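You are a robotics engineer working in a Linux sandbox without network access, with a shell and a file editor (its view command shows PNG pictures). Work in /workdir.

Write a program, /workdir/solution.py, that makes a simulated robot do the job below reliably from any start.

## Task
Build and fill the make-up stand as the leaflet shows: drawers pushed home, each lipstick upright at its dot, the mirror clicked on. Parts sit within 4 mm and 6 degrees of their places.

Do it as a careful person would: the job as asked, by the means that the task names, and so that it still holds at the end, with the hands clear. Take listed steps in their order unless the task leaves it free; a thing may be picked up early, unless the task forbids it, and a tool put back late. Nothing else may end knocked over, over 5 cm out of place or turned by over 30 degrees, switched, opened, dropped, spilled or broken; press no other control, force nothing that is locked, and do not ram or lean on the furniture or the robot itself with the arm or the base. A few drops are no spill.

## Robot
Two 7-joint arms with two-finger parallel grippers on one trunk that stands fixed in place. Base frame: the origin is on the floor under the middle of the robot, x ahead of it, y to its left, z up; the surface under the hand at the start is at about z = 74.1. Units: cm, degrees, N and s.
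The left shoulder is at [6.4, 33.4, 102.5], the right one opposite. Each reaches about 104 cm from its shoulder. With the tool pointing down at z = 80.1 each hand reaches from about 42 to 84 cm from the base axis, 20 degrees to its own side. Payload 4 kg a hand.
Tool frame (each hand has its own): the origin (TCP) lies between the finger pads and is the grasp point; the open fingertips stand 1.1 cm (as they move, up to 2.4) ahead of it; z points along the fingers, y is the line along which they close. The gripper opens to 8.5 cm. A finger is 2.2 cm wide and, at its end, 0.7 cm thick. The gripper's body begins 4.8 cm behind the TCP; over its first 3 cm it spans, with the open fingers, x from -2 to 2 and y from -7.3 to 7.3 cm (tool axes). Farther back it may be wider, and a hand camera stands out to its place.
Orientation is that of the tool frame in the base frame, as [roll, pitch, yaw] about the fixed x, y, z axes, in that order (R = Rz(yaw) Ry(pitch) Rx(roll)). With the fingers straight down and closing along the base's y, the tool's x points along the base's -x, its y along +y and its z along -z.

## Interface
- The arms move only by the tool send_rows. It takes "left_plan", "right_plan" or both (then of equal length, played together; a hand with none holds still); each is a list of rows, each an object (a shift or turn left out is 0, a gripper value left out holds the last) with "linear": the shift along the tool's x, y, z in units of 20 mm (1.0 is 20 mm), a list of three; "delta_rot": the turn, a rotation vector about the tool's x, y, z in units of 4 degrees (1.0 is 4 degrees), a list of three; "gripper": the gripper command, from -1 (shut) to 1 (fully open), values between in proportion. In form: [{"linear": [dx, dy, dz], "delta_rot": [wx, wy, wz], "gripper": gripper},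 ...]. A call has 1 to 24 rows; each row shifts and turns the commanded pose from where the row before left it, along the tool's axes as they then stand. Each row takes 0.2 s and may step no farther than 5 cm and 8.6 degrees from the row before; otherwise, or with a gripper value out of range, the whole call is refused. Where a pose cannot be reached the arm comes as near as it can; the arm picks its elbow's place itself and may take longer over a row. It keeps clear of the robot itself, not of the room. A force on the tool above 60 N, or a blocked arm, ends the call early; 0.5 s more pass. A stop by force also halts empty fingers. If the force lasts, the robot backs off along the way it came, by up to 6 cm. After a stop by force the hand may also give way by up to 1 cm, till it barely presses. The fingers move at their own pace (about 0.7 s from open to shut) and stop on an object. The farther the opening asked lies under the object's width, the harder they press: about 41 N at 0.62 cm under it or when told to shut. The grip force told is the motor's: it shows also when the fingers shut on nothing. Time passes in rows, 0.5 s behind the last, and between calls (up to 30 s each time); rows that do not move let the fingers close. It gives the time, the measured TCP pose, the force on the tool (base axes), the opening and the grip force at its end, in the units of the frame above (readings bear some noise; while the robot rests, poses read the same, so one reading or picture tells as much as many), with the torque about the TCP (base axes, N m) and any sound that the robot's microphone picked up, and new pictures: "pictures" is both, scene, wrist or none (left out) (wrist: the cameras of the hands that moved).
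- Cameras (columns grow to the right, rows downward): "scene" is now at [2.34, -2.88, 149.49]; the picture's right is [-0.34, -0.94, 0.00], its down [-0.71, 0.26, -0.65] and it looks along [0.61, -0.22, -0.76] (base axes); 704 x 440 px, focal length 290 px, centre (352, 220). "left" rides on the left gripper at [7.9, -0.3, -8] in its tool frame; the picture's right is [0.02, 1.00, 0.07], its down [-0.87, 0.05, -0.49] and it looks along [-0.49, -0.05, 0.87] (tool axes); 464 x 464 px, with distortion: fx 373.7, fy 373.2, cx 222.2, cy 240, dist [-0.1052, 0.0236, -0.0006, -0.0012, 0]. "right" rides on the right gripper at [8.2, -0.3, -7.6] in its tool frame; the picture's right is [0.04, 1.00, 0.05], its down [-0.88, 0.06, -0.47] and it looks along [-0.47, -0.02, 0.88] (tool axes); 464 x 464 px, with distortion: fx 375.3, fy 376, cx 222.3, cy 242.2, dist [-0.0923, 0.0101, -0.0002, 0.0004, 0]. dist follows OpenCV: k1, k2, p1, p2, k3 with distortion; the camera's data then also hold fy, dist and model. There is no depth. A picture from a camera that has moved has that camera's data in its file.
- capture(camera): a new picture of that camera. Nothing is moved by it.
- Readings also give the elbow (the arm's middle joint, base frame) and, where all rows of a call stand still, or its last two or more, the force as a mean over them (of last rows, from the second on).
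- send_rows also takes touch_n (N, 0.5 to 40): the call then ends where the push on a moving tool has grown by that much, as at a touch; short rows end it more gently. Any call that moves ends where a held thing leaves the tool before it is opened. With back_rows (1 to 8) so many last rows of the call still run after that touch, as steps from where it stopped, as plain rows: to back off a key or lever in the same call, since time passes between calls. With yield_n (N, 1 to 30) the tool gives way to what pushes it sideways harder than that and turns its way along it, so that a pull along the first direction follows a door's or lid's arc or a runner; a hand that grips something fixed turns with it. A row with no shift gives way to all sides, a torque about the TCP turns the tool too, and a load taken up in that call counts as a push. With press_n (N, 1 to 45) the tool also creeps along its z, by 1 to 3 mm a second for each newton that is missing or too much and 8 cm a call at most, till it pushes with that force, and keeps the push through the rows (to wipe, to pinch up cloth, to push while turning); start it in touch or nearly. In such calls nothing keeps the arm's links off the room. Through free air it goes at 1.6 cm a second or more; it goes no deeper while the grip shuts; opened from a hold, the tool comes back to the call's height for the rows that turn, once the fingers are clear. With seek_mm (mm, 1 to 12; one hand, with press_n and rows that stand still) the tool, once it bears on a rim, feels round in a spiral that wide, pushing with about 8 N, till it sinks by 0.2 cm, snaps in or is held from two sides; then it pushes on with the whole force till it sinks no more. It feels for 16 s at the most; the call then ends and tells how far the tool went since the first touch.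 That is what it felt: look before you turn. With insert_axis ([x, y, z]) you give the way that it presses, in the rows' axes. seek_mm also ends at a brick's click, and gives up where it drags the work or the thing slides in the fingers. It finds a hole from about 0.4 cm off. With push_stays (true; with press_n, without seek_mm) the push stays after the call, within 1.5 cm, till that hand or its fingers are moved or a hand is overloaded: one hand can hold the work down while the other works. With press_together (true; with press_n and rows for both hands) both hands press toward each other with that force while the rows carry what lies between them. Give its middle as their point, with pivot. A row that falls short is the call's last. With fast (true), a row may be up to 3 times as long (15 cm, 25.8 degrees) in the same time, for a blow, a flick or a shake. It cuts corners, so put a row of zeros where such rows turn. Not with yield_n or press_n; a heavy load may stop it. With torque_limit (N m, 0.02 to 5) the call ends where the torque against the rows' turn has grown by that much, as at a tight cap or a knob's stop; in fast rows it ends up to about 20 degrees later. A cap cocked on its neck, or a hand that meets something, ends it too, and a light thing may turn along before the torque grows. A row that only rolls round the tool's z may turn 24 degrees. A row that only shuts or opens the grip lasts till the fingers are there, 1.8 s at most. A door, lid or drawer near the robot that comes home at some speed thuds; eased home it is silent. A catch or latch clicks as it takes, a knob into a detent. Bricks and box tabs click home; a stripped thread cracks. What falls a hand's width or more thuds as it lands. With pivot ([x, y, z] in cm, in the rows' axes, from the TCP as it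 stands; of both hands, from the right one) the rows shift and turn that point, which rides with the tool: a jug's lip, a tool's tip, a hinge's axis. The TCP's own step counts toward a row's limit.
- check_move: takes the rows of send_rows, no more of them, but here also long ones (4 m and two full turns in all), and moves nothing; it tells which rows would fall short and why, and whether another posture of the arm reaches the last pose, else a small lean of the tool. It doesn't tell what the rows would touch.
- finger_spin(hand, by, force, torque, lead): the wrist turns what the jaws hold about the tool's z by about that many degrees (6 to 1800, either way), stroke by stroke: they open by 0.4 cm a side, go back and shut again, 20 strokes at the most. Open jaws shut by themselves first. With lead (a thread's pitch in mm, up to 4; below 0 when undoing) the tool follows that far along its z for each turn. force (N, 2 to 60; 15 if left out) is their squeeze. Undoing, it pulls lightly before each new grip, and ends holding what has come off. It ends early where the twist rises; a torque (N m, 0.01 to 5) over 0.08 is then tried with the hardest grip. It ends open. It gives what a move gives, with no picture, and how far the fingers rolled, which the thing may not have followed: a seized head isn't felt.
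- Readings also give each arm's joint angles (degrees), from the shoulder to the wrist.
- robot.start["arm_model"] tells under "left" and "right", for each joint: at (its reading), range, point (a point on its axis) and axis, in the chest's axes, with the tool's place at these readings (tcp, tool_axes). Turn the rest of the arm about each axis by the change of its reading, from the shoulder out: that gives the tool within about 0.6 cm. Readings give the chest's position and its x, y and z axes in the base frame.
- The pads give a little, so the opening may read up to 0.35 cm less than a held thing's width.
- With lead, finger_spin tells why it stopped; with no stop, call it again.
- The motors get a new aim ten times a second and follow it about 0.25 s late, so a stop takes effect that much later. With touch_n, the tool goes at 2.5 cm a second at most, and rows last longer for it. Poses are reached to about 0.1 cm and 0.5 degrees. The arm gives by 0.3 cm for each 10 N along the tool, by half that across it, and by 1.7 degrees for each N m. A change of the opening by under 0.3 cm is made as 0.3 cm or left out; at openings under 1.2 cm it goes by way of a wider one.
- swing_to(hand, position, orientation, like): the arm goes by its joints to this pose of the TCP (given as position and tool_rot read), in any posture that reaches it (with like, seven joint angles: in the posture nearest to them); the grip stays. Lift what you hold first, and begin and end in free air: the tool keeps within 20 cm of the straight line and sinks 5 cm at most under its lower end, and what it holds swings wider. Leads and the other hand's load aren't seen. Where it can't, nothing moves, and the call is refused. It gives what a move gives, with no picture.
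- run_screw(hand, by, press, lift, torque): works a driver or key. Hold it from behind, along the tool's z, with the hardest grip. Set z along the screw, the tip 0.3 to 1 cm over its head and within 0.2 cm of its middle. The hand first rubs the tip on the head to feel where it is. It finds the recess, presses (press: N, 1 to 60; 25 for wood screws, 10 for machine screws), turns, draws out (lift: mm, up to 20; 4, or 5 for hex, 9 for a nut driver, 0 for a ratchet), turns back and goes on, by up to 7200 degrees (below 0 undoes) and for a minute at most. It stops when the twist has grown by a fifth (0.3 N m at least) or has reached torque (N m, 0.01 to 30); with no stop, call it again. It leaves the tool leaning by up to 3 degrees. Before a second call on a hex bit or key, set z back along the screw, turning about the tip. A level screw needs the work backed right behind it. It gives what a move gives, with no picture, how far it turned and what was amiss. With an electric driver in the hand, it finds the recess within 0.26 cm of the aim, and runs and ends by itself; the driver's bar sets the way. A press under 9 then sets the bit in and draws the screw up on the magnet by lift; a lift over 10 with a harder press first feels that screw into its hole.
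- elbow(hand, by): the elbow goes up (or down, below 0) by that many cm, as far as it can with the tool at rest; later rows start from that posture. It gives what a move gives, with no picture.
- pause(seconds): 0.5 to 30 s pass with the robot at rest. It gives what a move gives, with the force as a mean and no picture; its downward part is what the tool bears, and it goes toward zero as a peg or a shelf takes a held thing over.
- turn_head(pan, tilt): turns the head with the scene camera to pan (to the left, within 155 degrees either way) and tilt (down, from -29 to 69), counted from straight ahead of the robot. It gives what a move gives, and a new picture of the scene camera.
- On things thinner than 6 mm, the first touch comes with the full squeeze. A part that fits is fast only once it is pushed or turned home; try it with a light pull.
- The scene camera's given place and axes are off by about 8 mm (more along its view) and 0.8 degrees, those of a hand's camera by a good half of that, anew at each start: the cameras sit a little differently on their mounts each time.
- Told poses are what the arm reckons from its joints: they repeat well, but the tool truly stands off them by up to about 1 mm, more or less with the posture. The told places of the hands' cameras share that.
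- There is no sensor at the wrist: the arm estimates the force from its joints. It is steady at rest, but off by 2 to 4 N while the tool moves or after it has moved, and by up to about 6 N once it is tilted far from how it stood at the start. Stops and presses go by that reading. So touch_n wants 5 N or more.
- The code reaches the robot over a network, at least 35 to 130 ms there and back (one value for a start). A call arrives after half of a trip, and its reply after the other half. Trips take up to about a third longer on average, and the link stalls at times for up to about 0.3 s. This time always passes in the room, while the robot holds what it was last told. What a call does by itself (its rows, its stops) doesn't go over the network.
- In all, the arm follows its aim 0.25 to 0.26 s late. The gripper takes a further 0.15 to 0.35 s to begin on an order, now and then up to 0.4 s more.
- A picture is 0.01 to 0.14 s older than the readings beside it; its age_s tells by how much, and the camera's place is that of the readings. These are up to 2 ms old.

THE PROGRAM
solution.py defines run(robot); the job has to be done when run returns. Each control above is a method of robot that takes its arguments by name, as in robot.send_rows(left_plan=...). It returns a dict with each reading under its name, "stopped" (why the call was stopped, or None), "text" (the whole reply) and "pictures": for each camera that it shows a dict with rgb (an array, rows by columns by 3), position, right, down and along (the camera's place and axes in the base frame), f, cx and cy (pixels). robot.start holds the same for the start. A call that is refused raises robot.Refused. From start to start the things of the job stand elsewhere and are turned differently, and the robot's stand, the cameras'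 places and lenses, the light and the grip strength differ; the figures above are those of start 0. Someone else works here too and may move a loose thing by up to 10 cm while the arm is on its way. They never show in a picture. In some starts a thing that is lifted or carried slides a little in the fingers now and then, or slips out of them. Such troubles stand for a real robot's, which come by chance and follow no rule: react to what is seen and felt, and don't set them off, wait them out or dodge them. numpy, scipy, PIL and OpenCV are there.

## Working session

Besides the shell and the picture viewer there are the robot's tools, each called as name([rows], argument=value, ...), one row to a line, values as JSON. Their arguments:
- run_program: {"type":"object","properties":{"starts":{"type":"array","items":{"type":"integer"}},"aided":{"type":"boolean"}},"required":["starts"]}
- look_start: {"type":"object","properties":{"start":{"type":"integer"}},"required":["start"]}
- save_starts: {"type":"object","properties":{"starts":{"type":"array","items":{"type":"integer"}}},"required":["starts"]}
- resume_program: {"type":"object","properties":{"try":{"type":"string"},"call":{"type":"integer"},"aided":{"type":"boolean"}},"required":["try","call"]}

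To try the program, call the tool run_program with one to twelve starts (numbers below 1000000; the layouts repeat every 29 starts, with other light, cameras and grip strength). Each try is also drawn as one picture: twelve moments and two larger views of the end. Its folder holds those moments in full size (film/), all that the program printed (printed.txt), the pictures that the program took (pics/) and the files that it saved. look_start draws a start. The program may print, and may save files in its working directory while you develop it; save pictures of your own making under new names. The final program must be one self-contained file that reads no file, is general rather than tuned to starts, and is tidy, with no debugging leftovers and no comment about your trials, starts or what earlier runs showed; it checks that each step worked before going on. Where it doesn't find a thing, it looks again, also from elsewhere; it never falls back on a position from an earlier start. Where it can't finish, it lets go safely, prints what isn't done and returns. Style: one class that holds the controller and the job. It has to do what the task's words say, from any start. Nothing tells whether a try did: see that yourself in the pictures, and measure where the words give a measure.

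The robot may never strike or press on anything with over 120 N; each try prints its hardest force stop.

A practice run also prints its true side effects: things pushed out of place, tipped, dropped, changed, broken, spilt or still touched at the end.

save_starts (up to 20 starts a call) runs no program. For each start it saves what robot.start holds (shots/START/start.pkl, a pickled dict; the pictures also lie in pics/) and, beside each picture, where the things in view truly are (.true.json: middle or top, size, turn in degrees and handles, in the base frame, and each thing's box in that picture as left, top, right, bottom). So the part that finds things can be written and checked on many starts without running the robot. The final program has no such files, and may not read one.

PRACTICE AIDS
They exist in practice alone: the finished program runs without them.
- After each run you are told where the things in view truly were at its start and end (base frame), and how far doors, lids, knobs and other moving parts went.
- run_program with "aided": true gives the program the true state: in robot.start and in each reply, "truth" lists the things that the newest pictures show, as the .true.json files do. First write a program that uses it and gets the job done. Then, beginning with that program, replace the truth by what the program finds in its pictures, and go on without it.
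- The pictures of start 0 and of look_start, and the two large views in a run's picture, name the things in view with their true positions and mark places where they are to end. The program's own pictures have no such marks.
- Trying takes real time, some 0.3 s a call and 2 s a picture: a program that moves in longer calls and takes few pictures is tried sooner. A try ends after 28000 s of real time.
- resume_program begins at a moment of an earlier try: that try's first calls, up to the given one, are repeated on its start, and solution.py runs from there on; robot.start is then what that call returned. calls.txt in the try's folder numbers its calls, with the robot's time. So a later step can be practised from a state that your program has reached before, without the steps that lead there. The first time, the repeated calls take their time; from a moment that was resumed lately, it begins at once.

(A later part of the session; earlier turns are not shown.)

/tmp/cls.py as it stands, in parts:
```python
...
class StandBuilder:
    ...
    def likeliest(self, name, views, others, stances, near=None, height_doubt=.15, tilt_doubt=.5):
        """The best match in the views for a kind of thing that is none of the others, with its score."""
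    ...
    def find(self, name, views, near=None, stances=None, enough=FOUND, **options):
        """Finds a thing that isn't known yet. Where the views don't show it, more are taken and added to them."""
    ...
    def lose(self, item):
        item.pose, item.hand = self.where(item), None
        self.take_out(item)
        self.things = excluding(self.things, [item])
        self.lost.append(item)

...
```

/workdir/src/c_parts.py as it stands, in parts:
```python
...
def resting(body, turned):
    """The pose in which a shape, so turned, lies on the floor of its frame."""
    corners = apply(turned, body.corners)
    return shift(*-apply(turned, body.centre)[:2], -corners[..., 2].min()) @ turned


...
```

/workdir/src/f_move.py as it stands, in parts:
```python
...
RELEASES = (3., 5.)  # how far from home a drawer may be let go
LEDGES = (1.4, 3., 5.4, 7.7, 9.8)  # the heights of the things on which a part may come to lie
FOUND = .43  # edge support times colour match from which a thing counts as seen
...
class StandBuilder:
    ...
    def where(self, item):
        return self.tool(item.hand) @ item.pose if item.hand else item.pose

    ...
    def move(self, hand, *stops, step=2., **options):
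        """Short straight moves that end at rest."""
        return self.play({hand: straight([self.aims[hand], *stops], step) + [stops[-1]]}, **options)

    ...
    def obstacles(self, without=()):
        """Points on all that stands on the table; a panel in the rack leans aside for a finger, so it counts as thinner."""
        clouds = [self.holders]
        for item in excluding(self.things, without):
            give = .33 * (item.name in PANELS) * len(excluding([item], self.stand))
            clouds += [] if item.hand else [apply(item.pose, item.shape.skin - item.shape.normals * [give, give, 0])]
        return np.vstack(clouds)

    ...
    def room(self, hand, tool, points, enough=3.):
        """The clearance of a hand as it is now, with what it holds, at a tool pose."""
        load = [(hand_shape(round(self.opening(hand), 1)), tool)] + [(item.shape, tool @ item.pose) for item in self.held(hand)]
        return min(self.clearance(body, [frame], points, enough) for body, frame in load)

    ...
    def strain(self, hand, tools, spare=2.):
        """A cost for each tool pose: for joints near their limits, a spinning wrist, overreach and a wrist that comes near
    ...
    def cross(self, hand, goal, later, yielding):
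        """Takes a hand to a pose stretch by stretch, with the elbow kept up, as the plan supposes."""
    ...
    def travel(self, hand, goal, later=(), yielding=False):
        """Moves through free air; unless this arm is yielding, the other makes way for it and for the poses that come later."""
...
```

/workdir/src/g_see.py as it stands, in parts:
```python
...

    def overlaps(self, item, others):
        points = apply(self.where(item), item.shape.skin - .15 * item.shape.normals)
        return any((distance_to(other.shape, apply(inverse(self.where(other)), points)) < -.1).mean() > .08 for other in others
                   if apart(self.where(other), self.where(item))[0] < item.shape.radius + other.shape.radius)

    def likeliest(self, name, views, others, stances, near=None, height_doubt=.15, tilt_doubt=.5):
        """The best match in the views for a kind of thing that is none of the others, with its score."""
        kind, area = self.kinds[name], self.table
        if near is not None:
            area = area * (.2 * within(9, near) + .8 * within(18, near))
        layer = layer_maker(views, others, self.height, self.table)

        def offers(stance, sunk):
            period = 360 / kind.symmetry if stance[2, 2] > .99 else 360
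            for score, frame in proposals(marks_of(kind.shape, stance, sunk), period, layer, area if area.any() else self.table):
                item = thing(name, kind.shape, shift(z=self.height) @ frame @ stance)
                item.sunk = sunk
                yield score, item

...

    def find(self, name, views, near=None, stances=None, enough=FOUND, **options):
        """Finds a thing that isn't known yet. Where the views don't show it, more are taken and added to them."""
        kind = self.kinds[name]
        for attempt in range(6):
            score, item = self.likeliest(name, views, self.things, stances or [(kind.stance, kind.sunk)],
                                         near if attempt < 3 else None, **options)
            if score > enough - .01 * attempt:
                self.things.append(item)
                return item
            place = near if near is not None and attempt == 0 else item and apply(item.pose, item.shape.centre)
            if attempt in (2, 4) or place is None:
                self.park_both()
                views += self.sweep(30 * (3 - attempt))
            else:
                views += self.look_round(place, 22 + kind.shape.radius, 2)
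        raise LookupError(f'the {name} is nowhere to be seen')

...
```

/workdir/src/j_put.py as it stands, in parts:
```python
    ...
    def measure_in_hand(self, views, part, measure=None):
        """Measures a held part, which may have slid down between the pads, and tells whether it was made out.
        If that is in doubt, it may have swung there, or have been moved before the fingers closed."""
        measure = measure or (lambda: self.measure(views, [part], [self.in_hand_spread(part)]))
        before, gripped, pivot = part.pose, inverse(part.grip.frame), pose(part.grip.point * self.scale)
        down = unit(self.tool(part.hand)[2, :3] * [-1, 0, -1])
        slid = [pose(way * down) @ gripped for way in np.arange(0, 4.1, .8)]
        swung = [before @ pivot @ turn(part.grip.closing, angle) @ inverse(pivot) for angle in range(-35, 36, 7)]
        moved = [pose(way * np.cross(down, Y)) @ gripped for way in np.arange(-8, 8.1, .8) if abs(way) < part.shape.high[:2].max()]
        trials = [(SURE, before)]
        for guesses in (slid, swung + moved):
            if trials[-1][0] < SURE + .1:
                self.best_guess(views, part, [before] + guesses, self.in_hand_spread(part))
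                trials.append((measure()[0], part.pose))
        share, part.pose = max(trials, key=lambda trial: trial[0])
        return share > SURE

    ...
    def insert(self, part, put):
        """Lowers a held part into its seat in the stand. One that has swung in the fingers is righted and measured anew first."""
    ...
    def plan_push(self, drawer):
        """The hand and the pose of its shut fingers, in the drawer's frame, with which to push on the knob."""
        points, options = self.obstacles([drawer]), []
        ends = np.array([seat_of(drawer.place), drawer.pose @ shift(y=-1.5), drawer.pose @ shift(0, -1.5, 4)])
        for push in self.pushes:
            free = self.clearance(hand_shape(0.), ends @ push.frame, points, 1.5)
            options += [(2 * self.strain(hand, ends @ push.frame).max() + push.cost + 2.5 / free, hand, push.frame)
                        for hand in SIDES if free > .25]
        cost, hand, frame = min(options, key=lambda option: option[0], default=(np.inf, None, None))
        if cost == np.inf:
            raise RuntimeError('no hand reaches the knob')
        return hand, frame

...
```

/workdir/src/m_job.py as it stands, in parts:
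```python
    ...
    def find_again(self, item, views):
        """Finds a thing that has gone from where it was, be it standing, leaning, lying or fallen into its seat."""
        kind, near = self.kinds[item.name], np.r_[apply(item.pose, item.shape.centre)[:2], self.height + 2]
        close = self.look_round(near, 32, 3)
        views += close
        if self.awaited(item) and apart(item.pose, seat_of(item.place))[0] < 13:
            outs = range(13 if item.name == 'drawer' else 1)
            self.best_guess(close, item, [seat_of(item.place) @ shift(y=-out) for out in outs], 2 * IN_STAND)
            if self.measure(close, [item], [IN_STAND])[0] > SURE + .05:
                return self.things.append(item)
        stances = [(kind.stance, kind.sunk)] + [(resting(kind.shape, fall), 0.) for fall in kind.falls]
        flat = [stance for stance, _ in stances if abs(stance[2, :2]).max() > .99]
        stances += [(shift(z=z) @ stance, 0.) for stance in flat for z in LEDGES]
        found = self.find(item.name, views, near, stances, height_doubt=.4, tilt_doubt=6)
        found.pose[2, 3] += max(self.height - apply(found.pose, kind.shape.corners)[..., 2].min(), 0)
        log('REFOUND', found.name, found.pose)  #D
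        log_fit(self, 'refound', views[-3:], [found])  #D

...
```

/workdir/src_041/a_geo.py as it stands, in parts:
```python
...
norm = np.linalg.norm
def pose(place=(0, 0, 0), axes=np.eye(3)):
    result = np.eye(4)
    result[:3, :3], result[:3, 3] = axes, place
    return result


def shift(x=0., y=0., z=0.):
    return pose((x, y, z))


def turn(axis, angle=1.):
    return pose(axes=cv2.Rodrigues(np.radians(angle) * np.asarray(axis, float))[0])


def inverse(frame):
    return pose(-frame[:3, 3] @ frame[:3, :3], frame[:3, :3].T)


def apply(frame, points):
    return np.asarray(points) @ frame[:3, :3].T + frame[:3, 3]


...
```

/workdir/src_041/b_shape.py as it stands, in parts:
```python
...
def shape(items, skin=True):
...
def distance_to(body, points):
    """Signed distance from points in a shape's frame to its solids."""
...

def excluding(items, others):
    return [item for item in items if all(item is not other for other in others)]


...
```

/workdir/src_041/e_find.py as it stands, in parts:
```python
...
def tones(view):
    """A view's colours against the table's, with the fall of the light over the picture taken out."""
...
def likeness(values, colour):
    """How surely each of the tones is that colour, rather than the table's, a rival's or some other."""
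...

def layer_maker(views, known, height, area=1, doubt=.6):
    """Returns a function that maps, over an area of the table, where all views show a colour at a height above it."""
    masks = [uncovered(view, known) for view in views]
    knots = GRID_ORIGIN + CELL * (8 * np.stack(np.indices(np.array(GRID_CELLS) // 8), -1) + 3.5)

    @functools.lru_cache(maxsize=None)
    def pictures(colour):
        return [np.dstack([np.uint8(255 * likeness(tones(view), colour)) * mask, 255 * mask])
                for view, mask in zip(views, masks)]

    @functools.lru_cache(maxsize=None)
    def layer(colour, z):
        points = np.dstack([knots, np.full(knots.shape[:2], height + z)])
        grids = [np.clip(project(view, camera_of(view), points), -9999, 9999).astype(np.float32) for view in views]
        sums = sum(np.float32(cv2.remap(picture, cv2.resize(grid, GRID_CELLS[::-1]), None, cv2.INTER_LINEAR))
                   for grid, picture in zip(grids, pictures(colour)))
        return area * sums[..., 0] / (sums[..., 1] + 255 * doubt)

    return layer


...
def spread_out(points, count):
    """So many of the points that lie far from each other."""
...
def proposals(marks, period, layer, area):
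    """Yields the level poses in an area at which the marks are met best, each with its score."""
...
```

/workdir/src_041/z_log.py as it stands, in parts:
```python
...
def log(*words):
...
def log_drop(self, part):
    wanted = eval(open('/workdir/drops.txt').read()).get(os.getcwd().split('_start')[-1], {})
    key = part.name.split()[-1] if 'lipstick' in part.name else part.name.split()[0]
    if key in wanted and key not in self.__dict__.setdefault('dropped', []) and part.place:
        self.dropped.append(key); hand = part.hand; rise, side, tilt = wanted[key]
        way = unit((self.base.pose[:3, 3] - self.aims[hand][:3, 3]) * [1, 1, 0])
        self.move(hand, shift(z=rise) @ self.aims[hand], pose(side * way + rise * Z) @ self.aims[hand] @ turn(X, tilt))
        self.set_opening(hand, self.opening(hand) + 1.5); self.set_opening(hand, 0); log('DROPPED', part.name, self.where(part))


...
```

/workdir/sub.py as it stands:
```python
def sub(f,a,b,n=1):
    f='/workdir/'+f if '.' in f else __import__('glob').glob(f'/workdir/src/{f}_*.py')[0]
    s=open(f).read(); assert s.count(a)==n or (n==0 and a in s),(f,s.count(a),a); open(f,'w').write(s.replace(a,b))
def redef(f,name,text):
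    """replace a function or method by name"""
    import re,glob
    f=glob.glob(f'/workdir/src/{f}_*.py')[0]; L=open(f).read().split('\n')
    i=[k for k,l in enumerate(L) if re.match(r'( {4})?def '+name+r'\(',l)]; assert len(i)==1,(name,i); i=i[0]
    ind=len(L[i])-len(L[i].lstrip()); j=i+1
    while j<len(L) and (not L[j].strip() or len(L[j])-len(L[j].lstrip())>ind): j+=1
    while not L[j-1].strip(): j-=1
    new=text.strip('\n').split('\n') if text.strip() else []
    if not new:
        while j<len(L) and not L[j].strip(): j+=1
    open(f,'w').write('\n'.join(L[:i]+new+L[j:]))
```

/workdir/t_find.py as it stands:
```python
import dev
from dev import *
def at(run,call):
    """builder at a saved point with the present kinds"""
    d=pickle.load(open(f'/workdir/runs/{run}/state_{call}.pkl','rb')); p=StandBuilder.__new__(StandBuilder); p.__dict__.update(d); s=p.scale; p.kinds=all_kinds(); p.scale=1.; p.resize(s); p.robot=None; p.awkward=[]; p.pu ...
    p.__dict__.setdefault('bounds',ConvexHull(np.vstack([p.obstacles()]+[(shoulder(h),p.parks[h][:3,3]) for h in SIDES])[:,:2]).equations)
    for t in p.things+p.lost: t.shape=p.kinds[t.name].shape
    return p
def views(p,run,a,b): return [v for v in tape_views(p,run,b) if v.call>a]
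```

```bash
cd /workdir && cat > /tmp/e8.py <<'EOF'
import sys; sys.path.insert(0,'/workdir')
from sub import *
sub('e','''def layer_maker(''','''def showing(view, look):
    """How surely each pixel shows a colour, or is near an edge."""
    if look != 'edge':
        return likeness(tones(view), look)
    contrast = norm(cv2.morphologyEx(view.smooth, cv2.MORPH_GRADIENT, np.ones((5, 5))), axis=2)
    return contrast ** 2 / (contrast ** 2 + 35 ** 2)


def layer_maker(''')
sub('e','''        return [np.dstack([np.uint8(255 * likeness(tones(view), colour)) * mask, 255 * mask])
                for view, mask in zip(views, masks)]
''','''        return [np.dstack([np.uint8(255 * showing(view, colour)) * mask, 255 * mask]) for view, mask in zip(views, masks)]
''')
redef('e','marks_of','''
def marks_of(body, stance, sunk, with_edges):
    """Weighted points at which a shape so standing shows each of its colours, and points beside it where it doesn't."""
    points, normals = apply(stance, body.skin), body.normals @ stance[:3, :3].T
    looks = np.select([(body.colours == 'wood') & (normals[:, 2] > .7), body.colours == 'brass'], ['pale', 'gleam'], body.colours)
    usable = (looks != '') & (body.skin[:, 2] >= sunk) & (normals[:, 2] > np.where(np.isin(looks, ('wood', 'white')), .4, -.4))
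    patches = {look: (points[own], (points - .2 * normals)[own]) for look in np.unique(looks[usable]) for own in [usable & (looks == look)]}
    if with_edges:
        edges = apply(stance, body.points) + body.radii[:, None] * np.cross(Z, stance[:3, 2])
        patches['edge'] = edges, edges
    shares, marks = np.sqrt([len(outer) for outer, _ in patches.values()]), []
    for (colour, (outer, inner)), share in zip(patches.items(), shares / shares.sum()):
        beside = np.vstack([outer + apply(turn(Z, angle), X) for angle in range(0, 360, 45)])
        beside = beside[KDTree(outer[:, :2]).query(beside[:, :2])[0] > .9]
        for places, weight in ((inner, share), (beside, -.8 * share)):
            places = spread_out(places, int(40 * share) + 1)
            marks += [Record(place=place, colour=colour, weight=np.float32(weight / len(places))) for place in places]
    return marks
''')
redef('g','overlaps','''
    def overlaps(self, item, others):
        """Whether a thing would reach into one of the others, or lie in the leaflet's plane like a picture in it."""
        points = apply(self.where(item), item.shape.skin - .15 * item.shape.normals)
        for other in others:
            depth, share = (.8, .4) if other.name == 'leaflet' else (-.1, .08)
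            local = apply(inverse(self.where(other)), points)
            if norm(local - other.shape.centre, axis=1).min() < other.shape.radius and (distance_to(other.shape, local) < depth).mean() > share:
                return True
        return False
''')
sub('g','''    def likeliest(self, name, views, others, stances, near=None, height_doubt=.15, tilt_doubt=.5):
        """The best match in the views for a kind of thing that is none of the others, with its score."""
        kind, area = self.kinds[name], self.table
''','''    def likeliest(self, name, views, stances, near=None, height_doubt=.15, tilt_doubt=.5, on_top=False):
        """The best match in the views for a kind of thing, among the known things or on top of them, with its score."""
        kind, area, others = self.kinds[name], self.table, self.things
''')
sub('g','layer = layer_maker(views, others, self.height, self.table)',"layer = layer_maker(views, [item for item in others if not on_top or item.name in (name, 'leaflet')], self.height, self.table)")
sub('g','''            for score, frame in proposals(marks_of(kind.shape, stance, sunk), period, layer, area if area.any() else self.table):
''','''            marks = marks_of(kind.shape, stance, sunk, on_top)
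            for score, frame in proposals(marks, period, layer, area if area.any() else self.table):
''')
sub('g','''    def find(self, name, views, near=None, stances=None, enough=FOUND, **options):
        """Finds a thing that isn't known yet. Where the views don't show it, more are taken and added to them."""
''','''    def find(self, name, views, near=None, stances=None, enough=FOUND, perches=(), **options):
        """Finds a thing that isn't known yet, in one of the stances on the table or of the perches on other things.
        Where the views don't show it, more are taken and added to them."""
''')
sub('g','''            score, item = self.likeliest(name, views, self.things, stances or [(kind.stance, kind.sunk)],
                                         near if attempt < 3 else None, **options)
''','''            score, item = self.likeliest(name, views, stances or [(kind.stance, kind.sunk)], near if attempt < 3 else None, **options)
            if perches and score < FOUND + .1:
                score, item = max((score, item), self.likeliest(name, views, perches, near, on_top=True, **options), key=first_of)
''')
sub('m','''        flat = [stance for stance, _ in stances if abs(stance[2, :2]).max() > .99]
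        stances += [(shift(z=z) @ stance, 0.) for stance in flat for z in LEDGES]
        found = self.find(item.name, views, near, stances, height_doubt=.4, tilt_doubt=6)
''','''        perches = [(shift(z=z * self.scale) @ stance, 0.) for stance, _ in stances if abs(stance[2, :2]).max() > .99 for z in LEDGES]
        found = self.find(item.name, views, near, stances, perches=perches, height_doubt=.4, tilt_doubt=6)
''')
sub('f','LEDGES = (1.4, 3., 5.4, 7.7, 9.8)','LEDGES = (.5, 1.4, 3., 5.45, 7.3, 8.1, 10.1)')
sub('b','''def excluding(''','''def first_of(entry):
    return entry[0]


def excluding(''')
for f in 'gjk':
    for a in ('lambda trial: trial[0]','lambda option: option[0]'):
        try: sub(f,a,'first_of',0)
        except AssertionError: pass
EOF
python /tmp/e8.py && python build.py && cat > t_perch.py <<'EOF'
from t_find import *
for arg in sys.argv[1:]:
    run,st,a,b,name=arg.split(':'); p=at(run,int(st)); V=views(p,run,int(a),int(b)); name=name.replace('_',' ')
    item=[t for t in p.lost+[t for t in p.things if t.hand] if name in t.name][0]
    if item.hand: p.lose(item)
    kind=p.kinds[item.name]; near=np.r_[apply(item.pose, item.shape.centre)[:2], p.height + 2]
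    stances=[(kind.stance,kind.sunk)]+[(resting(kind.shape,f),0.) for f in kind.falls]
    perches=[(shift(z=z * p.scale) @ s, 0.) for s, _ in stances if abs(s[2, :2]).max() > .99 for z in LEDGES]
    for S,top in ((stances,False),(perches,True)):
        t=time.time(); sc,it=p.likeliest(item.name,V,S,near,height_doubt=.4,tilt_doubt=6,on_top=top); log(run,top,sc,it.pose,time.time()-t)
EOF
python t_perch.py 041_start47:112:112:158:upright 041_start43:179:179:230:back
```

```text
2422 lines
158 2s likeliest upright 0.61 1 [62.8 5.55 76.14]
158 2s 041_start47 False 0.61 [62.8 5.55 76.14 107 84.6 -69.6] 1.27
158 3s likeliest upright 0.71 1 [62.8 5.55 75.67]
158 3s 041_start47 True 0.71 [62.8 5.55 75.67 -1.3 89.1 -178] 1.15
230 19s likeliest back panel 0.61 57 [74.73 16.04 79.27]
230 19s 041_start43 False 0.61 [74.73 16.04 79.27 90.3 0 -142] 15.13
230 20s likeliest back panel 0.61 1 [74.73 16.04 79.27]
230 20s 041_start43 True 0.61 [74.73 16.04 79.27 90.4 0 -142] 1.53
```

```bash
cd /workdir && cat > /tmp/e9.py <<'EOF'
import sys; sys.path.insert(0,'/workdir')
from sub import *
sub('z','''        self.move(hand, shift(z=rise) @ self.aims[hand], pose(side * way + rise * Z) @ self.aims[hand] @ turn(X, tilt))
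''','''        if isinstance(side, tuple):
            goals = [self.aims[hand] @ turn(X, t) for t in (tilt, -tilt)]
            goals = [pose(apply(self.base.pose, (*side, rise)) - apply(g @ part.pose, part.shape.centre)) @ g for a in range(0, 360, 30) for g0 in goals for g in [turn(Z, a) @ g0]]
            along = np.array([abs((g @ part.pose)[:3, np.argmax(part.shape.high - part.shape.low)] @ self.base.pose[:3, 1]) for g in goals])
            goal = goals[np.argmin(self.strain(hand, np.array(goals)) + 30 * along)]
            while self.room(hand, goal, self.obstacles()) < .7: goal = shift(z=.3) @ goal
            self.travel(hand, goal)
        else: self.move(hand, shift(z=rise) @ self.aims[hand], pose(side * way + rise * Z) @ self.aims[hand] @ turn(X, tilt))
''')
EOF
python /tmp/e9.py && python build.py && cat > drops.txt <<'EOF'
{'52':{'upright':(4,(2,0),45),'lipstick':(5,5,20)},
 '54':{'lipstick':(12,(0,3),65),'shadow':(4,6,30)},
 '56':{'back':(5,8,30),'post':(4,5,30)},
 '57':{'powder':(4,6,30),'mirror':(2,4,0)},
 '58':{'deck':(3,5,10),'drawer':(5,4,15)},
 '59':{'upright':(2,1,15),'post':(1,1,5)},
 '61':{'lipstick':(8,0,0),'powder':(1,1,0)},
 '62':{'back':(10,(0,2),45),'mirror':(6,8,0)}}
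EOF
```

```text
2429 lines
```

run_program(starts=[52,54,56,57,58,59,61,62])

```text
start 52: the program ran to its end; ended at 525 s after 318 calls; force stops 0; side effects: none; picture: runs/045_start52/film.png
truly, at the start (base frame, cm): make-up stand base middle [70.6, -3.5, 74.0], turned 88.0 degrees; upright panel middle [75.2, 38.7, 77.1], turned 84.0 degrees; upright panel middle [74.8, 35.0, 77.1], turned 84.0 degrees; upright panel middle [74.4, 31.3, 77.1], turned 84.0 degrees; white back panel middle [74.9, 41.0, 76.7], turned 174.0 degrees; pink drawer middle [57.8, 17.4, 75.9], turned -106.0 degrees; pink drawer middle [78.8, 17.6, 75.9], turned -102.0 degrees; top deck middle [82.9, -34.1, 75.0], turned -82.0 degrees; ruby lipstick middle [66.8, -30.1, 76.7], turned -83.0 degrees; rose lipstick middle [57.2, -14.2, 76.7], turned 103.0 degrees; coral lipstick middle [70.1, -34.6, 76.7], turned 67.0 degrees; plum lipstick middle [53.9, -19.5, 76.7], turned -173.0 degrees; cocoa lipstick middle [61.2, -43.6, 76.7], turned -30.0 degrees; onyx lipstick middle [63.7, -57.9, 76.7], turned -138.0 degrees; black powder brush middle [53.9, -24.0, 79.9], turned -60.0 degrees; teal shadow brush middle [53.9, -28.2, 79.2], turned 35.0 degrees
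truly, at the end (base frame, cm): make-up stand base middle [61.8, -3.7, 74.0], turned -167.0 degrees; upright panel middle [85.4, 26.1, 76.3], turned 78.0 degrees; upright panel middle [51.2, -6.2, 77.3], turned -166.0 degrees; upright panel middle [61.9, -3.8, 77.3], turned -167.0 degrees; white back panel middle [74.8, 41.3, 76.7], turned 177.0 degrees; pink drawer middle [57.8, 17.4, 75.9], turned -106.0 degrees; pink drawer middle [78.8, 17.5, 75.9], turned -103.0 degrees; top deck middle [82.9, -34.1, 75.0], turned -82.0 degrees; ruby lipstick middle [66.8, -30.1, 76.7], turned -83.0 degrees; rose lipstick middle [57.2, -14.2, 76.7], turned 103.0 degrees; coral lipstick middle [70.1, -34.6, 76.7], turned 67.0 degrees; plum lipstick middle [53.9, -19.5, 76.7], turned -173.0 degrees; cocoa lipstick middle [61.2, -43.6, 76.7], turned -30.0 degrees; onyx lipstick middle [63.7, -57.9, 76.7], turned -138.0 degrees; black powder brush middle [53.9, -24.0, 79.9], turned -60.0 degrees; teal shadow brush middle [53.9, -28.2, 79.2], turned 35.0 degrees
Mishap: the left arm did not follow its way.
Mishap: stopped in row 8 (left hand): the held thing left the tool.
Mishap: no hand can put the upright aside.
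Mishap: no hand can bring the upright to its place.
Mishap: no hand can bring the upright to its place.
Not done: upright, 16 more.
calls 318 real 585

start 54: the program ran to its end; ended at 1164 s after 722 calls; force stops 0; side effects: none; picture: runs/045_start54/film.png
truly, at the start (base frame, cm): make-up stand base middle [60.7, 18.6, 74.9], turned 139.0 degrees; upright panel middle [64.2, 63.3, 78.1], turned 118.0 degrees; upright panel middle [66.0, 59.8, 78.1], turned 117.0 degrees; upright panel middle [67.8, 56.4, 78.1], turned 118.0 degrees; white back panel middle [62.4, 66.7, 77.8], turned -153.0 degrees; pink drawer middle [45.9, 40.0, 76.9], turned -70.0 degrees; pink drawer middle [61.5, 41.5, 76.9], turned -83.0 degrees; top deck middle [92.6, -7.3, 76.0], turned 119.0 degrees; ruby lipstick middle [68.2, -3.8, 77.7], turned -74.0 degrees; rose lipstick middle [72.4, -16.4, 77.7], turned -98.0 degrees; coral lipstick middle [70.2, 2.5, 77.7], turned -107.0 degrees; plum lipstick middle [63.0, -7.2, 77.7], turned -96.0 degrees; cocoa lipstick middle [74.8, -10.6, 77.7], turned -54.0 degrees; onyx lipstick middle [74.3, -0.6, 77.7], turned 71.0 degrees; black powder brush middle [54.7, -2.4, 81.1], turned -99.0 degrees; teal shadow brush middle [58.7, -21.3, 80.3], turned 166.0 degrees
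truly, at the end (base frame, cm): make-up stand base middle [60.7, 18.6, 74.9], turned 139.0 degrees; upright panel middle [60.6, 18.5, 78.4], turned -40.0 degrees; upright panel middle [52.1, 26.0, 78.4], turned -40.0 degrees; upright panel middle [69.2, 11.0, 78.4], turned -41.0 degrees; white back panel middle [56.5, 13.8, 77.9], turned 139.0 degrees; pink drawer middle [65.5, 15.5, 78.2], turned 139.0 degrees; pink drawer middle [56.9, 22.9, 78.2], turned 139.0 degrees; top deck middle [60.3, 18.2, 82.9], turned 139.0 degrees; ruby lipstick middle [67.0, 12.8, 85.9], turned -55.0 degrees; rose lipstick middle [64.4, 15.0, 85.9], turned -50.0 degrees; coral lipstick middle [61.8, 17.3, 85.9], turned -73.0 degrees; plum lipstick middle [60.1, 15.2, 82.9], turned 49.0 degrees; cocoa lipstick middle [56.6, 21.8, 85.9], turned 71.0 degrees; onyx lipstick middle [54.0, 24.2, 85.9], turned 90.0 degrees; black powder brush middle [54.7, -2.4, 81.1], turned -99.0 degrees; teal shadow brush middle [58.7, -21.3, 80.3], turned 166.0 degrees
Mishap: the plum lipstick has slipped out of the fingers.
Mishap: no hand can put the plum lipstick aside.
Mishap: no hand can bring the plum lipstick to its place.
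Mishap: no hand can bring the plum lipstick to its place.
Mishap: no hand can bring the plum lipstick to its place.
Not done: plum lipstick, 6 more.
calls 722 real 1248

start 56: the program ran to its end; ended at 1511 s after 927 calls; force stops 0; side effects: none; picture: runs/045_start56/film.png
truly, at the start (base frame, cm): make-up stand base middle [70.6, 3.9, 73.7], turned 58.0 degrees; upright panel middle [66.4, 45.5, 76.9], turned 85.0 degrees; upright panel middle [66.1, 41.7, 76.9], turned 86.0 degrees; upright panel middle [65.7, 38.0, 76.9], turned 85.0 degrees; white back panel middle [66.7, 49.2, 76.5], turned 175.0 degrees; pink drawer middle [54.7, 25.4, 75.6], turned -82.0 degrees; pink drawer middle [71.6, 25.7, 75.6], turned -92.0 degrees; top deck middle [85.7, -23.0, 74.8], turned -70.0 degrees; ruby lipstick middle [71.5, -36.1, 76.4], turned -127.0 degrees; rose lipstick middle [63.5, -30.2, 76.4], turned 160.0 degrees; coral lipstick middle [62.6, -20.9, 76.4], turned -34.0 degrees; plum lipstick middle [66.9, -26.3, 76.4], turned -29.0 degrees; cocoa lipstick middle [63.7, -16.3, 76.4], turned -95.0 degrees; onyx lipstick middle [74.7, -27.8, 76.4], turned -49.0 degrees; black powder brush middle [51.7, -19.3, 79.7], turned -54.0 degrees; teal shadow brush middle [53.4, -23.2, 79.0], turned -65.0 degrees
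truly, at the end (base frame, cm): make-up stand base middle [53.0, 3.9, 73.7], turned -76.0 degrees; upright panel middle [53.1, 3.9, 77.1], turned -76.0 degrees; upright panel middle [55.8, -6.9, 77.1], turned -76.0 degrees; upright panel middle [50.5, 14.7, 77.1], turned -77.0 degrees; white back panel middle [59.1, 5.3, 76.6], turned 104.0 degrees; pink drawer middle [53.7, -1.7, 76.9], turned -76.0 degrees; pink drawer middle [51.0, 9.2, 76.9], turned -76.0 degrees; top deck middle [53.5, 4.0, 81.6], turned -76.0 degrees; ruby lipstick middle [51.3, 12.1, 84.4], turned -83.0 degrees; rose lipstick middle [52.1, 8.9, 84.4], turned 159.0 degrees; coral lipstick middle [52.9, 5.6, 84.4], turned -5.0 degrees; plum lipstick middle [53.7, 2.2, 84.4], turned -2.0 degrees; cocoa lipstick middle [54.5, -1.1, 84.4], turned -67.0 degrees; onyx lipstick middle [55.3, -4.4, 84.4], turned -5.0 degrees; black powder brush middle [60.1, -4.1, 87.0], turned 126.0 degrees; teal shadow brush middle [56.7, 10.2, 86.2], turned -111.0 degrees
Mishap: the back panel has slipped out of the fingers.
Mishap: the drawer is not home.
Mishap: the post has slipped out of the fingers.
The stand is built and filled.
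calls 927 real 1547

start 57: the program ran to its end; ended at 1686 s after 1040 calls; force stops 0; side effects: none; picture: runs/045_start57/film.png
truly, at the start (base frame, cm): make-up stand base middle [49.0, 12.6, 75.5], turned -154.0 degrees; upright panel middle [57.7, 55.8, 78.7], turned 117.0 degrees; upright panel middle [58.5, 53.6, 78.7], turned 120.0 degrees; upright panel middle [61.2, 49.1, 78.7], turned 117.0 degrees; white back panel middle [55.9, 59.2, 78.3], turned -153.0 degrees; pink drawer middle [43.8, 26.3, 77.4], turned 111.0 degrees; pink drawer middle [68.6, 29.9, 77.4], turned -102.0 degrees; top deck middle [84.1, -2.9, 76.5], turned -113.0 degrees; ruby lipstick middle [66.7, -13.5, 78.2], turned 18.0 degrees; rose lipstick middle [54.7, -30.4, 78.2], turned 101.0 degrees; coral lipstick middle [59.8, -15.3, 78.2], turned -146.0 degrees; plum lipstick middle [63.2, -18.3, 78.2], turned -5.0 degrees; cocoa lipstick middle [58.0, -43.2, 78.2], turned -93.0 degrees; onyx lipstick middle [62.6, -3.9, 78.2], turned -34.0 degrees; black powder brush middle [49.1, -1.3, 81.5], turned -49.0 degrees; teal shadow brush middle [49.3, -5.6, 80.8], turned 149.0 degrees
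truly, at the end (base frame, cm): make-up stand base middle [48.8, 13.3, 75.5], turned -154.0 degrees; upright panel middle [58.9, 18.2, 78.9], turned 26.0 degrees; upright panel middle [48.8, 13.3, 78.9], turned 26.0 degrees; upright panel middle [38.8, 8.3, 78.9], turned 26.0 degrees; pink drawer middle [53.6, 16.4, 78.7], turned -154.0 degrees; pink drawer middle [43.5, 11.5, 78.7], turned -154.0 degrees; top deck middle [49.0, 12.9, 83.4], turned -154.0 degrees; ruby lipstick middle [56.6, 16.9, 86.3], turned 13.0 degrees; rose lipstick middle [53.5, 15.4, 86.3], turned 158.0 degrees; coral lipstick middle [50.4, 13.9, 86.3], turned -149.0 degrees; plum lipstick middle [47.3, 12.4, 86.3], turned 37.0 degrees; cocoa lipstick middle [44.2, 10.9, 86.3], turned -30.0 degrees; onyx lipstick middle [41.3, 9.4, 86.3], turned -38.0 degrees; black powder brush middle [59.6, 13.0, 88.8], turned 123.0 degrees; teal shadow brush middle [55.9, 11.2, 88.1], turned 160.0 degrees; teal shadow brush middle [46.2, 6.5, 88.1], turned 29.0 degrees
Mishap: the powder brush does not go in.
Mishap: the powder brush does not go in.
Mishap: stopped in row 5 (left hand): the held thing left the tool.
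Mishap: the mirror has slipped out of the fingers.
The stand is built and filled.
calls 1040 real 1840

start 58: the program ran to its end; ended at 832 s after 474 calls; force stops 0; side effects: mu base on the floor; mu wall on the floor; mu wall on the floor; mu wall on the floor; mu ruby on the floor; picture: runs/045_start58/film.png
truly, at the start (base frame, cm): make-up stand base middle [65.2, -16.5, 74.8], turned 160.0 degrees; upright panel middle [72.3, 28.7, 78.0], turned 129.0 degrees; upright panel middle [75.9, 25.0, 78.0], turned 129.0 degrees; upright panel middle [78.3, 22.0, 78.0], turned 129.0 degrees; white back panel middle [71.1, 31.0, 77.6], turned -141.0 degrees; pink drawer middle [50.4, 5.2, 76.7], turned -121.0 degrees; pink drawer middle [72.1, 2.3, 76.7], turned -85.0 degrees; top deck middle [69.4, -49.9, 75.9], turned -76.0 degrees; ruby lipstick middle [36.5, -54.4, 77.5], turned 29.0 degrees; rose lipstick middle [53.4, -45.1, 77.5], turned 79.0 degrees; coral lipstick middle [61.9, -28.7, 77.5], turned 40.0 degrees; plum lipstick middle [49.6, -62.4, 77.5], turned -172.0 degrees; cocoa lipstick middle [45.1, -27.3, 77.5], turned -4.0 degrees; onyx lipstick middle [41.9, -23.6, 77.5], turned -83.0 degrees; black powder brush middle [44.7, -36.0, 80.9], turned 147.0 degrees; teal shadow brush middle [44.5, -40.3, 80.1], turned 172.0 degrees
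truly, at the end (base frame, cm): make-up stand base middle [56.9, -50.1, 0.8], turned 95.0 degrees; upright panel middle [26.8, -36.3, 0.5], turned -97.0 degrees; upright panel middle [-23.2, -104.6, 0.5], turned -173.0 degrees; upright panel middle [-26.7, -87.2, 0.5], turned 176.0 degrees; white back panel middle [68.0, -20.0, 77.2], turned -90.0 degrees; pink drawer middle [50.4, 5.2, 76.7], turned -121.0 degrees; pink drawer middle [72.1, 2.3, 76.7], turned -85.0 degrees; top deck middle [69.4, -49.9, 75.9], turned -76.0 degrees; ruby lipstick middle [33.8, -87.6, 1.0], turned -30.0 degrees; rose lipstick middle [53.4, -45.1, 77.5], turned 79.0 degrees; coral lipstick middle [61.9, -28.7, 77.5], turned 40.0 degrees; plum lipstick middle [49.6, -62.4, 77.5], turned -172.0 degrees; cocoa lipstick middle [45.1, -27.3, 77.5], turned -4.0 degrees; onyx lipstick middle [41.9, -23.6, 77.5], turned -83.0 degrees; black powder brush middle [44.3, -34.3, 80.9], turned 147.0 degrees; teal shadow brush middle [44.3, -39.1, 80.1], turned 170.0 degrees
Mishap: the back panel does not sit right.
Mishap: the stand is not where it was.
Mishap: the base is nowhere to be seen.
Mishap: the base is nowhere to be seen.
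Not done: back panel, 15 more.
calls 474 real 1071

start 59: the program ran to its end; ended at 648 s after 397 calls; force stops 0; side effects: none; picture: runs/045_start59/film.png
truly, at the start (base frame, cm): make-up stand base middle [69.8, -5.7, 74.9], turned -92.0 degrees; upright panel middle [64.9, 32.9, 78.2], turned 95.0 degrees; upright panel middle [65.2, 29.0, 78.2], turned 95.0 degrees; upright panel middle [65.6, 25.0, 78.2], turned 95.0 degrees; white back panel middle [64.5, 36.8, 77.8], turned -175.0 degrees; pink drawer middle [52.1, 0.7, 76.9], turned -50.0 degrees; pink drawer middle [71.2, 16.4, 76.9], turned -94.0 degrees; top deck middle [83.6, -39.2, 76.0], turned -69.0 degrees; ruby lipstick middle [54.0, -24.8, 77.8], turned -98.0 degrees; rose lipstick middle [62.4, -23.1, 77.8], turned 103.0 degrees; coral lipstick middle [67.6, -47.4, 77.8], turned -131.0 degrees; plum lipstick middle [60.4, -46.2, 77.8], turned -131.0 degrees; cocoa lipstick middle [54.3, -13.8, 77.8], turned -64.0 degrees; onyx lipstick middle [59.5, -32.4, 77.8], turned -111.0 degrees; black powder brush middle [48.7, -26.3, 81.2], turned -79.0 degrees; teal shadow brush middle [49.9, -30.5, 80.4], turned 128.0 degrees
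truly, at the end (base frame, cm): make-up stand base middle [61.1, -5.7, 74.9], turned -91.0 degrees; upright panel middle [65.1, 30.8, 79.4], turned 98.0 degrees; upright panel middle [65.4, 28.6, 78.2], turned 98.0 degrees; upright panel middle [61.4, 5.9, 78.4], turned 88.0 degrees; white back panel middle [64.3, 36.6, 77.8], turned -172.0 degrees; pink drawer middle [68.1, -56.0, 76.9], turned 85.0 degrees; pink drawer middle [71.2, 16.4, 76.9], turned -94.0 degrees; top deck middle [83.6, -39.2, 76.0], turned -69.0 degrees; ruby lipstick middle [54.0, -24.8, 77.8], turned -98.0 degrees; rose lipstick middle [62.4, -23.1, 77.8], turned 103.0 degrees; coral lipstick middle [67.6, -47.4, 77.8], turned -131.0 degrees; plum lipstick middle [60.4, -46.2, 77.8], turned -131.0 degrees; cocoa lipstick middle [66.0, -38.0, 77.8], turned -94.0 degrees; onyx lipstick middle [59.5, -32.4, 77.8], turned -111.0 degrees; black powder brush middle [48.7, -26.3, 81.2], turned -79.0 degrees; teal shadow brush middle [49.9, -30.5, 80.4], turned 128.0 degrees
Mishap: the upright has slipped out of the fingers.
Mishap: the fingers did not close on the drawer.
Mishap: the left arm did not follow its way.
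Mishap: no hand can put the upright aside.
Mishap: no hand can put the upright aside.
Not done: upright, 17 more.
calls 397 real 665

start 61: the program ran to its end; ended at 2097 s after 1078 calls; force stops 0; side effects: none; picture: runs/045_start61/film.png
truly, at the start (base frame, cm): make-up stand base middle [72.0, -0.1, 74.8], turned -87.0 degrees; upright panel middle [75.0, 46.1, 78.0], turned 78.0 degrees; upright panel middle [74.2, 42.3, 78.0], turned 78.0 degrees; upright panel middle [73.3, 38.6, 78.0], turned 78.0 degrees; white back panel middle [75.8, 49.8, 77.6], turned 168.0 degrees; pink drawer middle [53.3, 7.8, 76.7], turned -66.0 degrees; pink drawer middle [71.8, 25.8, 76.7], turned -13.0 degrees; top deck middle [74.5, -37.0, 75.9], turned 76.0 degrees; ruby lipstick middle [56.8, -6.8, 77.5], turned -132.0 degrees; rose lipstick middle [63.1, -18.2, 77.5], turned -139.0 degrees; coral lipstick middle [63.8, -32.9, 77.5], turned 57.0 degrees; plum lipstick middle [62.1, -44.4, 77.5], turned 23.0 degrees; cocoa lipstick middle [56.8, -16.6, 77.5], turned -79.0 degrees; onyx lipstick middle [60.2, -30.4, 77.5], turned -50.0 degrees; black powder brush middle [51.6, -12.1, 80.9], turned -61.0 degrees; teal shadow brush middle [49.0, -31.1, 80.1], turned -165.0 degrees
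truly, at the end (base frame, cm): make-up stand base middle [57.6, 5.8, 74.8], turned -100.0 degrees; upright panel middle [55.8, -5.3, 78.2], turned 80.0 degrees; upright panel middle [57.7, 5.8, 78.2], turned 81.0 degrees; upright panel middle [59.6, 17.0, 78.2], turned 79.0 degrees; pink drawer middle [56.0, 0.4, 78.1], turned -100.0 degrees; pink drawer middle [57.9, 11.5, 78.1], turned -100.0 degrees; top deck middle [58.1, 5.7, 82.7], turned -100.0 degrees; ruby lipstick middle [59.4, 14.2, 85.7], turned -98.0 degrees; rose lipstick middle [58.8, 10.9, 85.7], turned -119.0 degrees; coral lipstick middle [58.2, 7.4, 85.7], turned 92.0 degrees; plum lipstick middle [57.5, 4.1, 85.7], turned 73.0 degrees; cocoa lipstick middle [57.0, 0.6, 85.7], turned 0.0 degrees; onyx lipstick middle [56.3, -2.7, 85.7], turned -29.0 degrees; black powder brush middle [51.7, -12.1, 80.9], turned -62.0 degrees; teal shadow brush middle [61.7, -0.4, 87.5], turned -145.0 degrees; teal shadow brush middle [63.6, 10.2, 87.5], turned -115.0 degrees
Mishap: the onyx lipstick has slipped out of the fingers.
Mishap: the powder brush has slipped out of the fingers.
Mishap: the powder brush is nowhere to be seen.
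Mishap: the powder brush is nowhere to be seen.
Mishap: the powder brush is nowhere to be seen.
Not done: powder brush, 3 more.
calls 1078 real 2400

start 62: the program ran to its end; ended at 1507 s after 940 calls; force stops 0; side effects: none; picture: runs/045_start62/film.png
truly, at the start (base frame, cm): make-up stand base middle [73.0, -6.4, 73.9], turned 172.0 degrees; upright panel middle [63.2, 40.1, 77.2], turned 101.0 degrees; upright panel middle [63.9, 36.2, 77.2], turned 101.0 degrees; upright panel middle [64.7, 32.4, 77.2], turned 101.0 degrees; white back panel middle [62.4, 43.9, 76.9], turned -169.0 degrees; pink drawer middle [48.3, 10.4, 75.9], turned -168.0 degrees; pink drawer middle [62.1, 17.3, 75.9], turned 167.0 degrees; top deck middle [75.7, -40.4, 75.1], turned -55.0 degrees; ruby lipstick middle [62.0, -17.3, 76.8], turned -80.0 degrees; rose lipstick middle [58.5, -27.6, 76.8], turned -75.0 degrees; coral lipstick middle [44.0, -37.4, 76.8], turned -60.0 degrees; plum lipstick middle [77.4, -19.0, 76.8], turned -104.0 degrees; cocoa lipstick middle [59.1, -41.4, 76.8], turned -115.0 degrees; onyx lipstick middle [51.4, -32.1, 76.8], turned -53.0 degrees; black powder brush middle [48.8, -8.0, 80.2], turned 79.0 degrees; teal shadow brush middle [47.7, -12.2, 79.4], turned -125.0 degrees
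truly, at the end (base frame, cm): make-up stand base middle [55.3, 5.4, 73.9], turned 143.0 degrees; upright panel middle [46.1, 12.3, 77.5], turned -36.0 degrees; upright panel middle [55.2, 5.3, 77.5], turned -36.0 degrees; upright panel middle [64.5, -1.6, 77.5], turned 143.0 degrees; white back panel middle [51.4, 0.2, 77.0], turned 143.0 degrees; pink drawer middle [51.1, 9.4, 77.3], turned 143.0 degrees; pink drawer middle [60.4, 2.4, 77.3], turned 143.0 degrees; top deck middle [55.0, 5.0, 82.1], turned 143.0 degrees; ruby lipstick middle [62.3, 0.0, 85.1], turned -75.0 degrees; rose lipstick middle [59.5, 2.1, 85.1], turned -51.0 degrees; coral lipstick middle [56.7, 4.2, 85.1], turned 35.0 degrees; plum lipstick middle [53.9, 6.3, 85.1], turned -53.0 degrees; cocoa lipstick middle [51.0, 8.5, 85.1], turned -19.0 degrees; onyx lipstick middle [48.2, 10.6, 85.1], turned -16.0 degrees; black powder brush middle [44.5, 7.1, 87.7], turned 101.0 degrees; teal shadow brush middle [47.9, 4.6, 86.9], turned -131.0 degrees
Mishap: the mirror has slipped out of the fingers.
Mishap: no hand can put the mirror aside.
Mishap: no hand can bring the mirror to its place.
Mishap: no hand can bring the mirror to its place.
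Not done: mirror.
calls 940 real 1502
```

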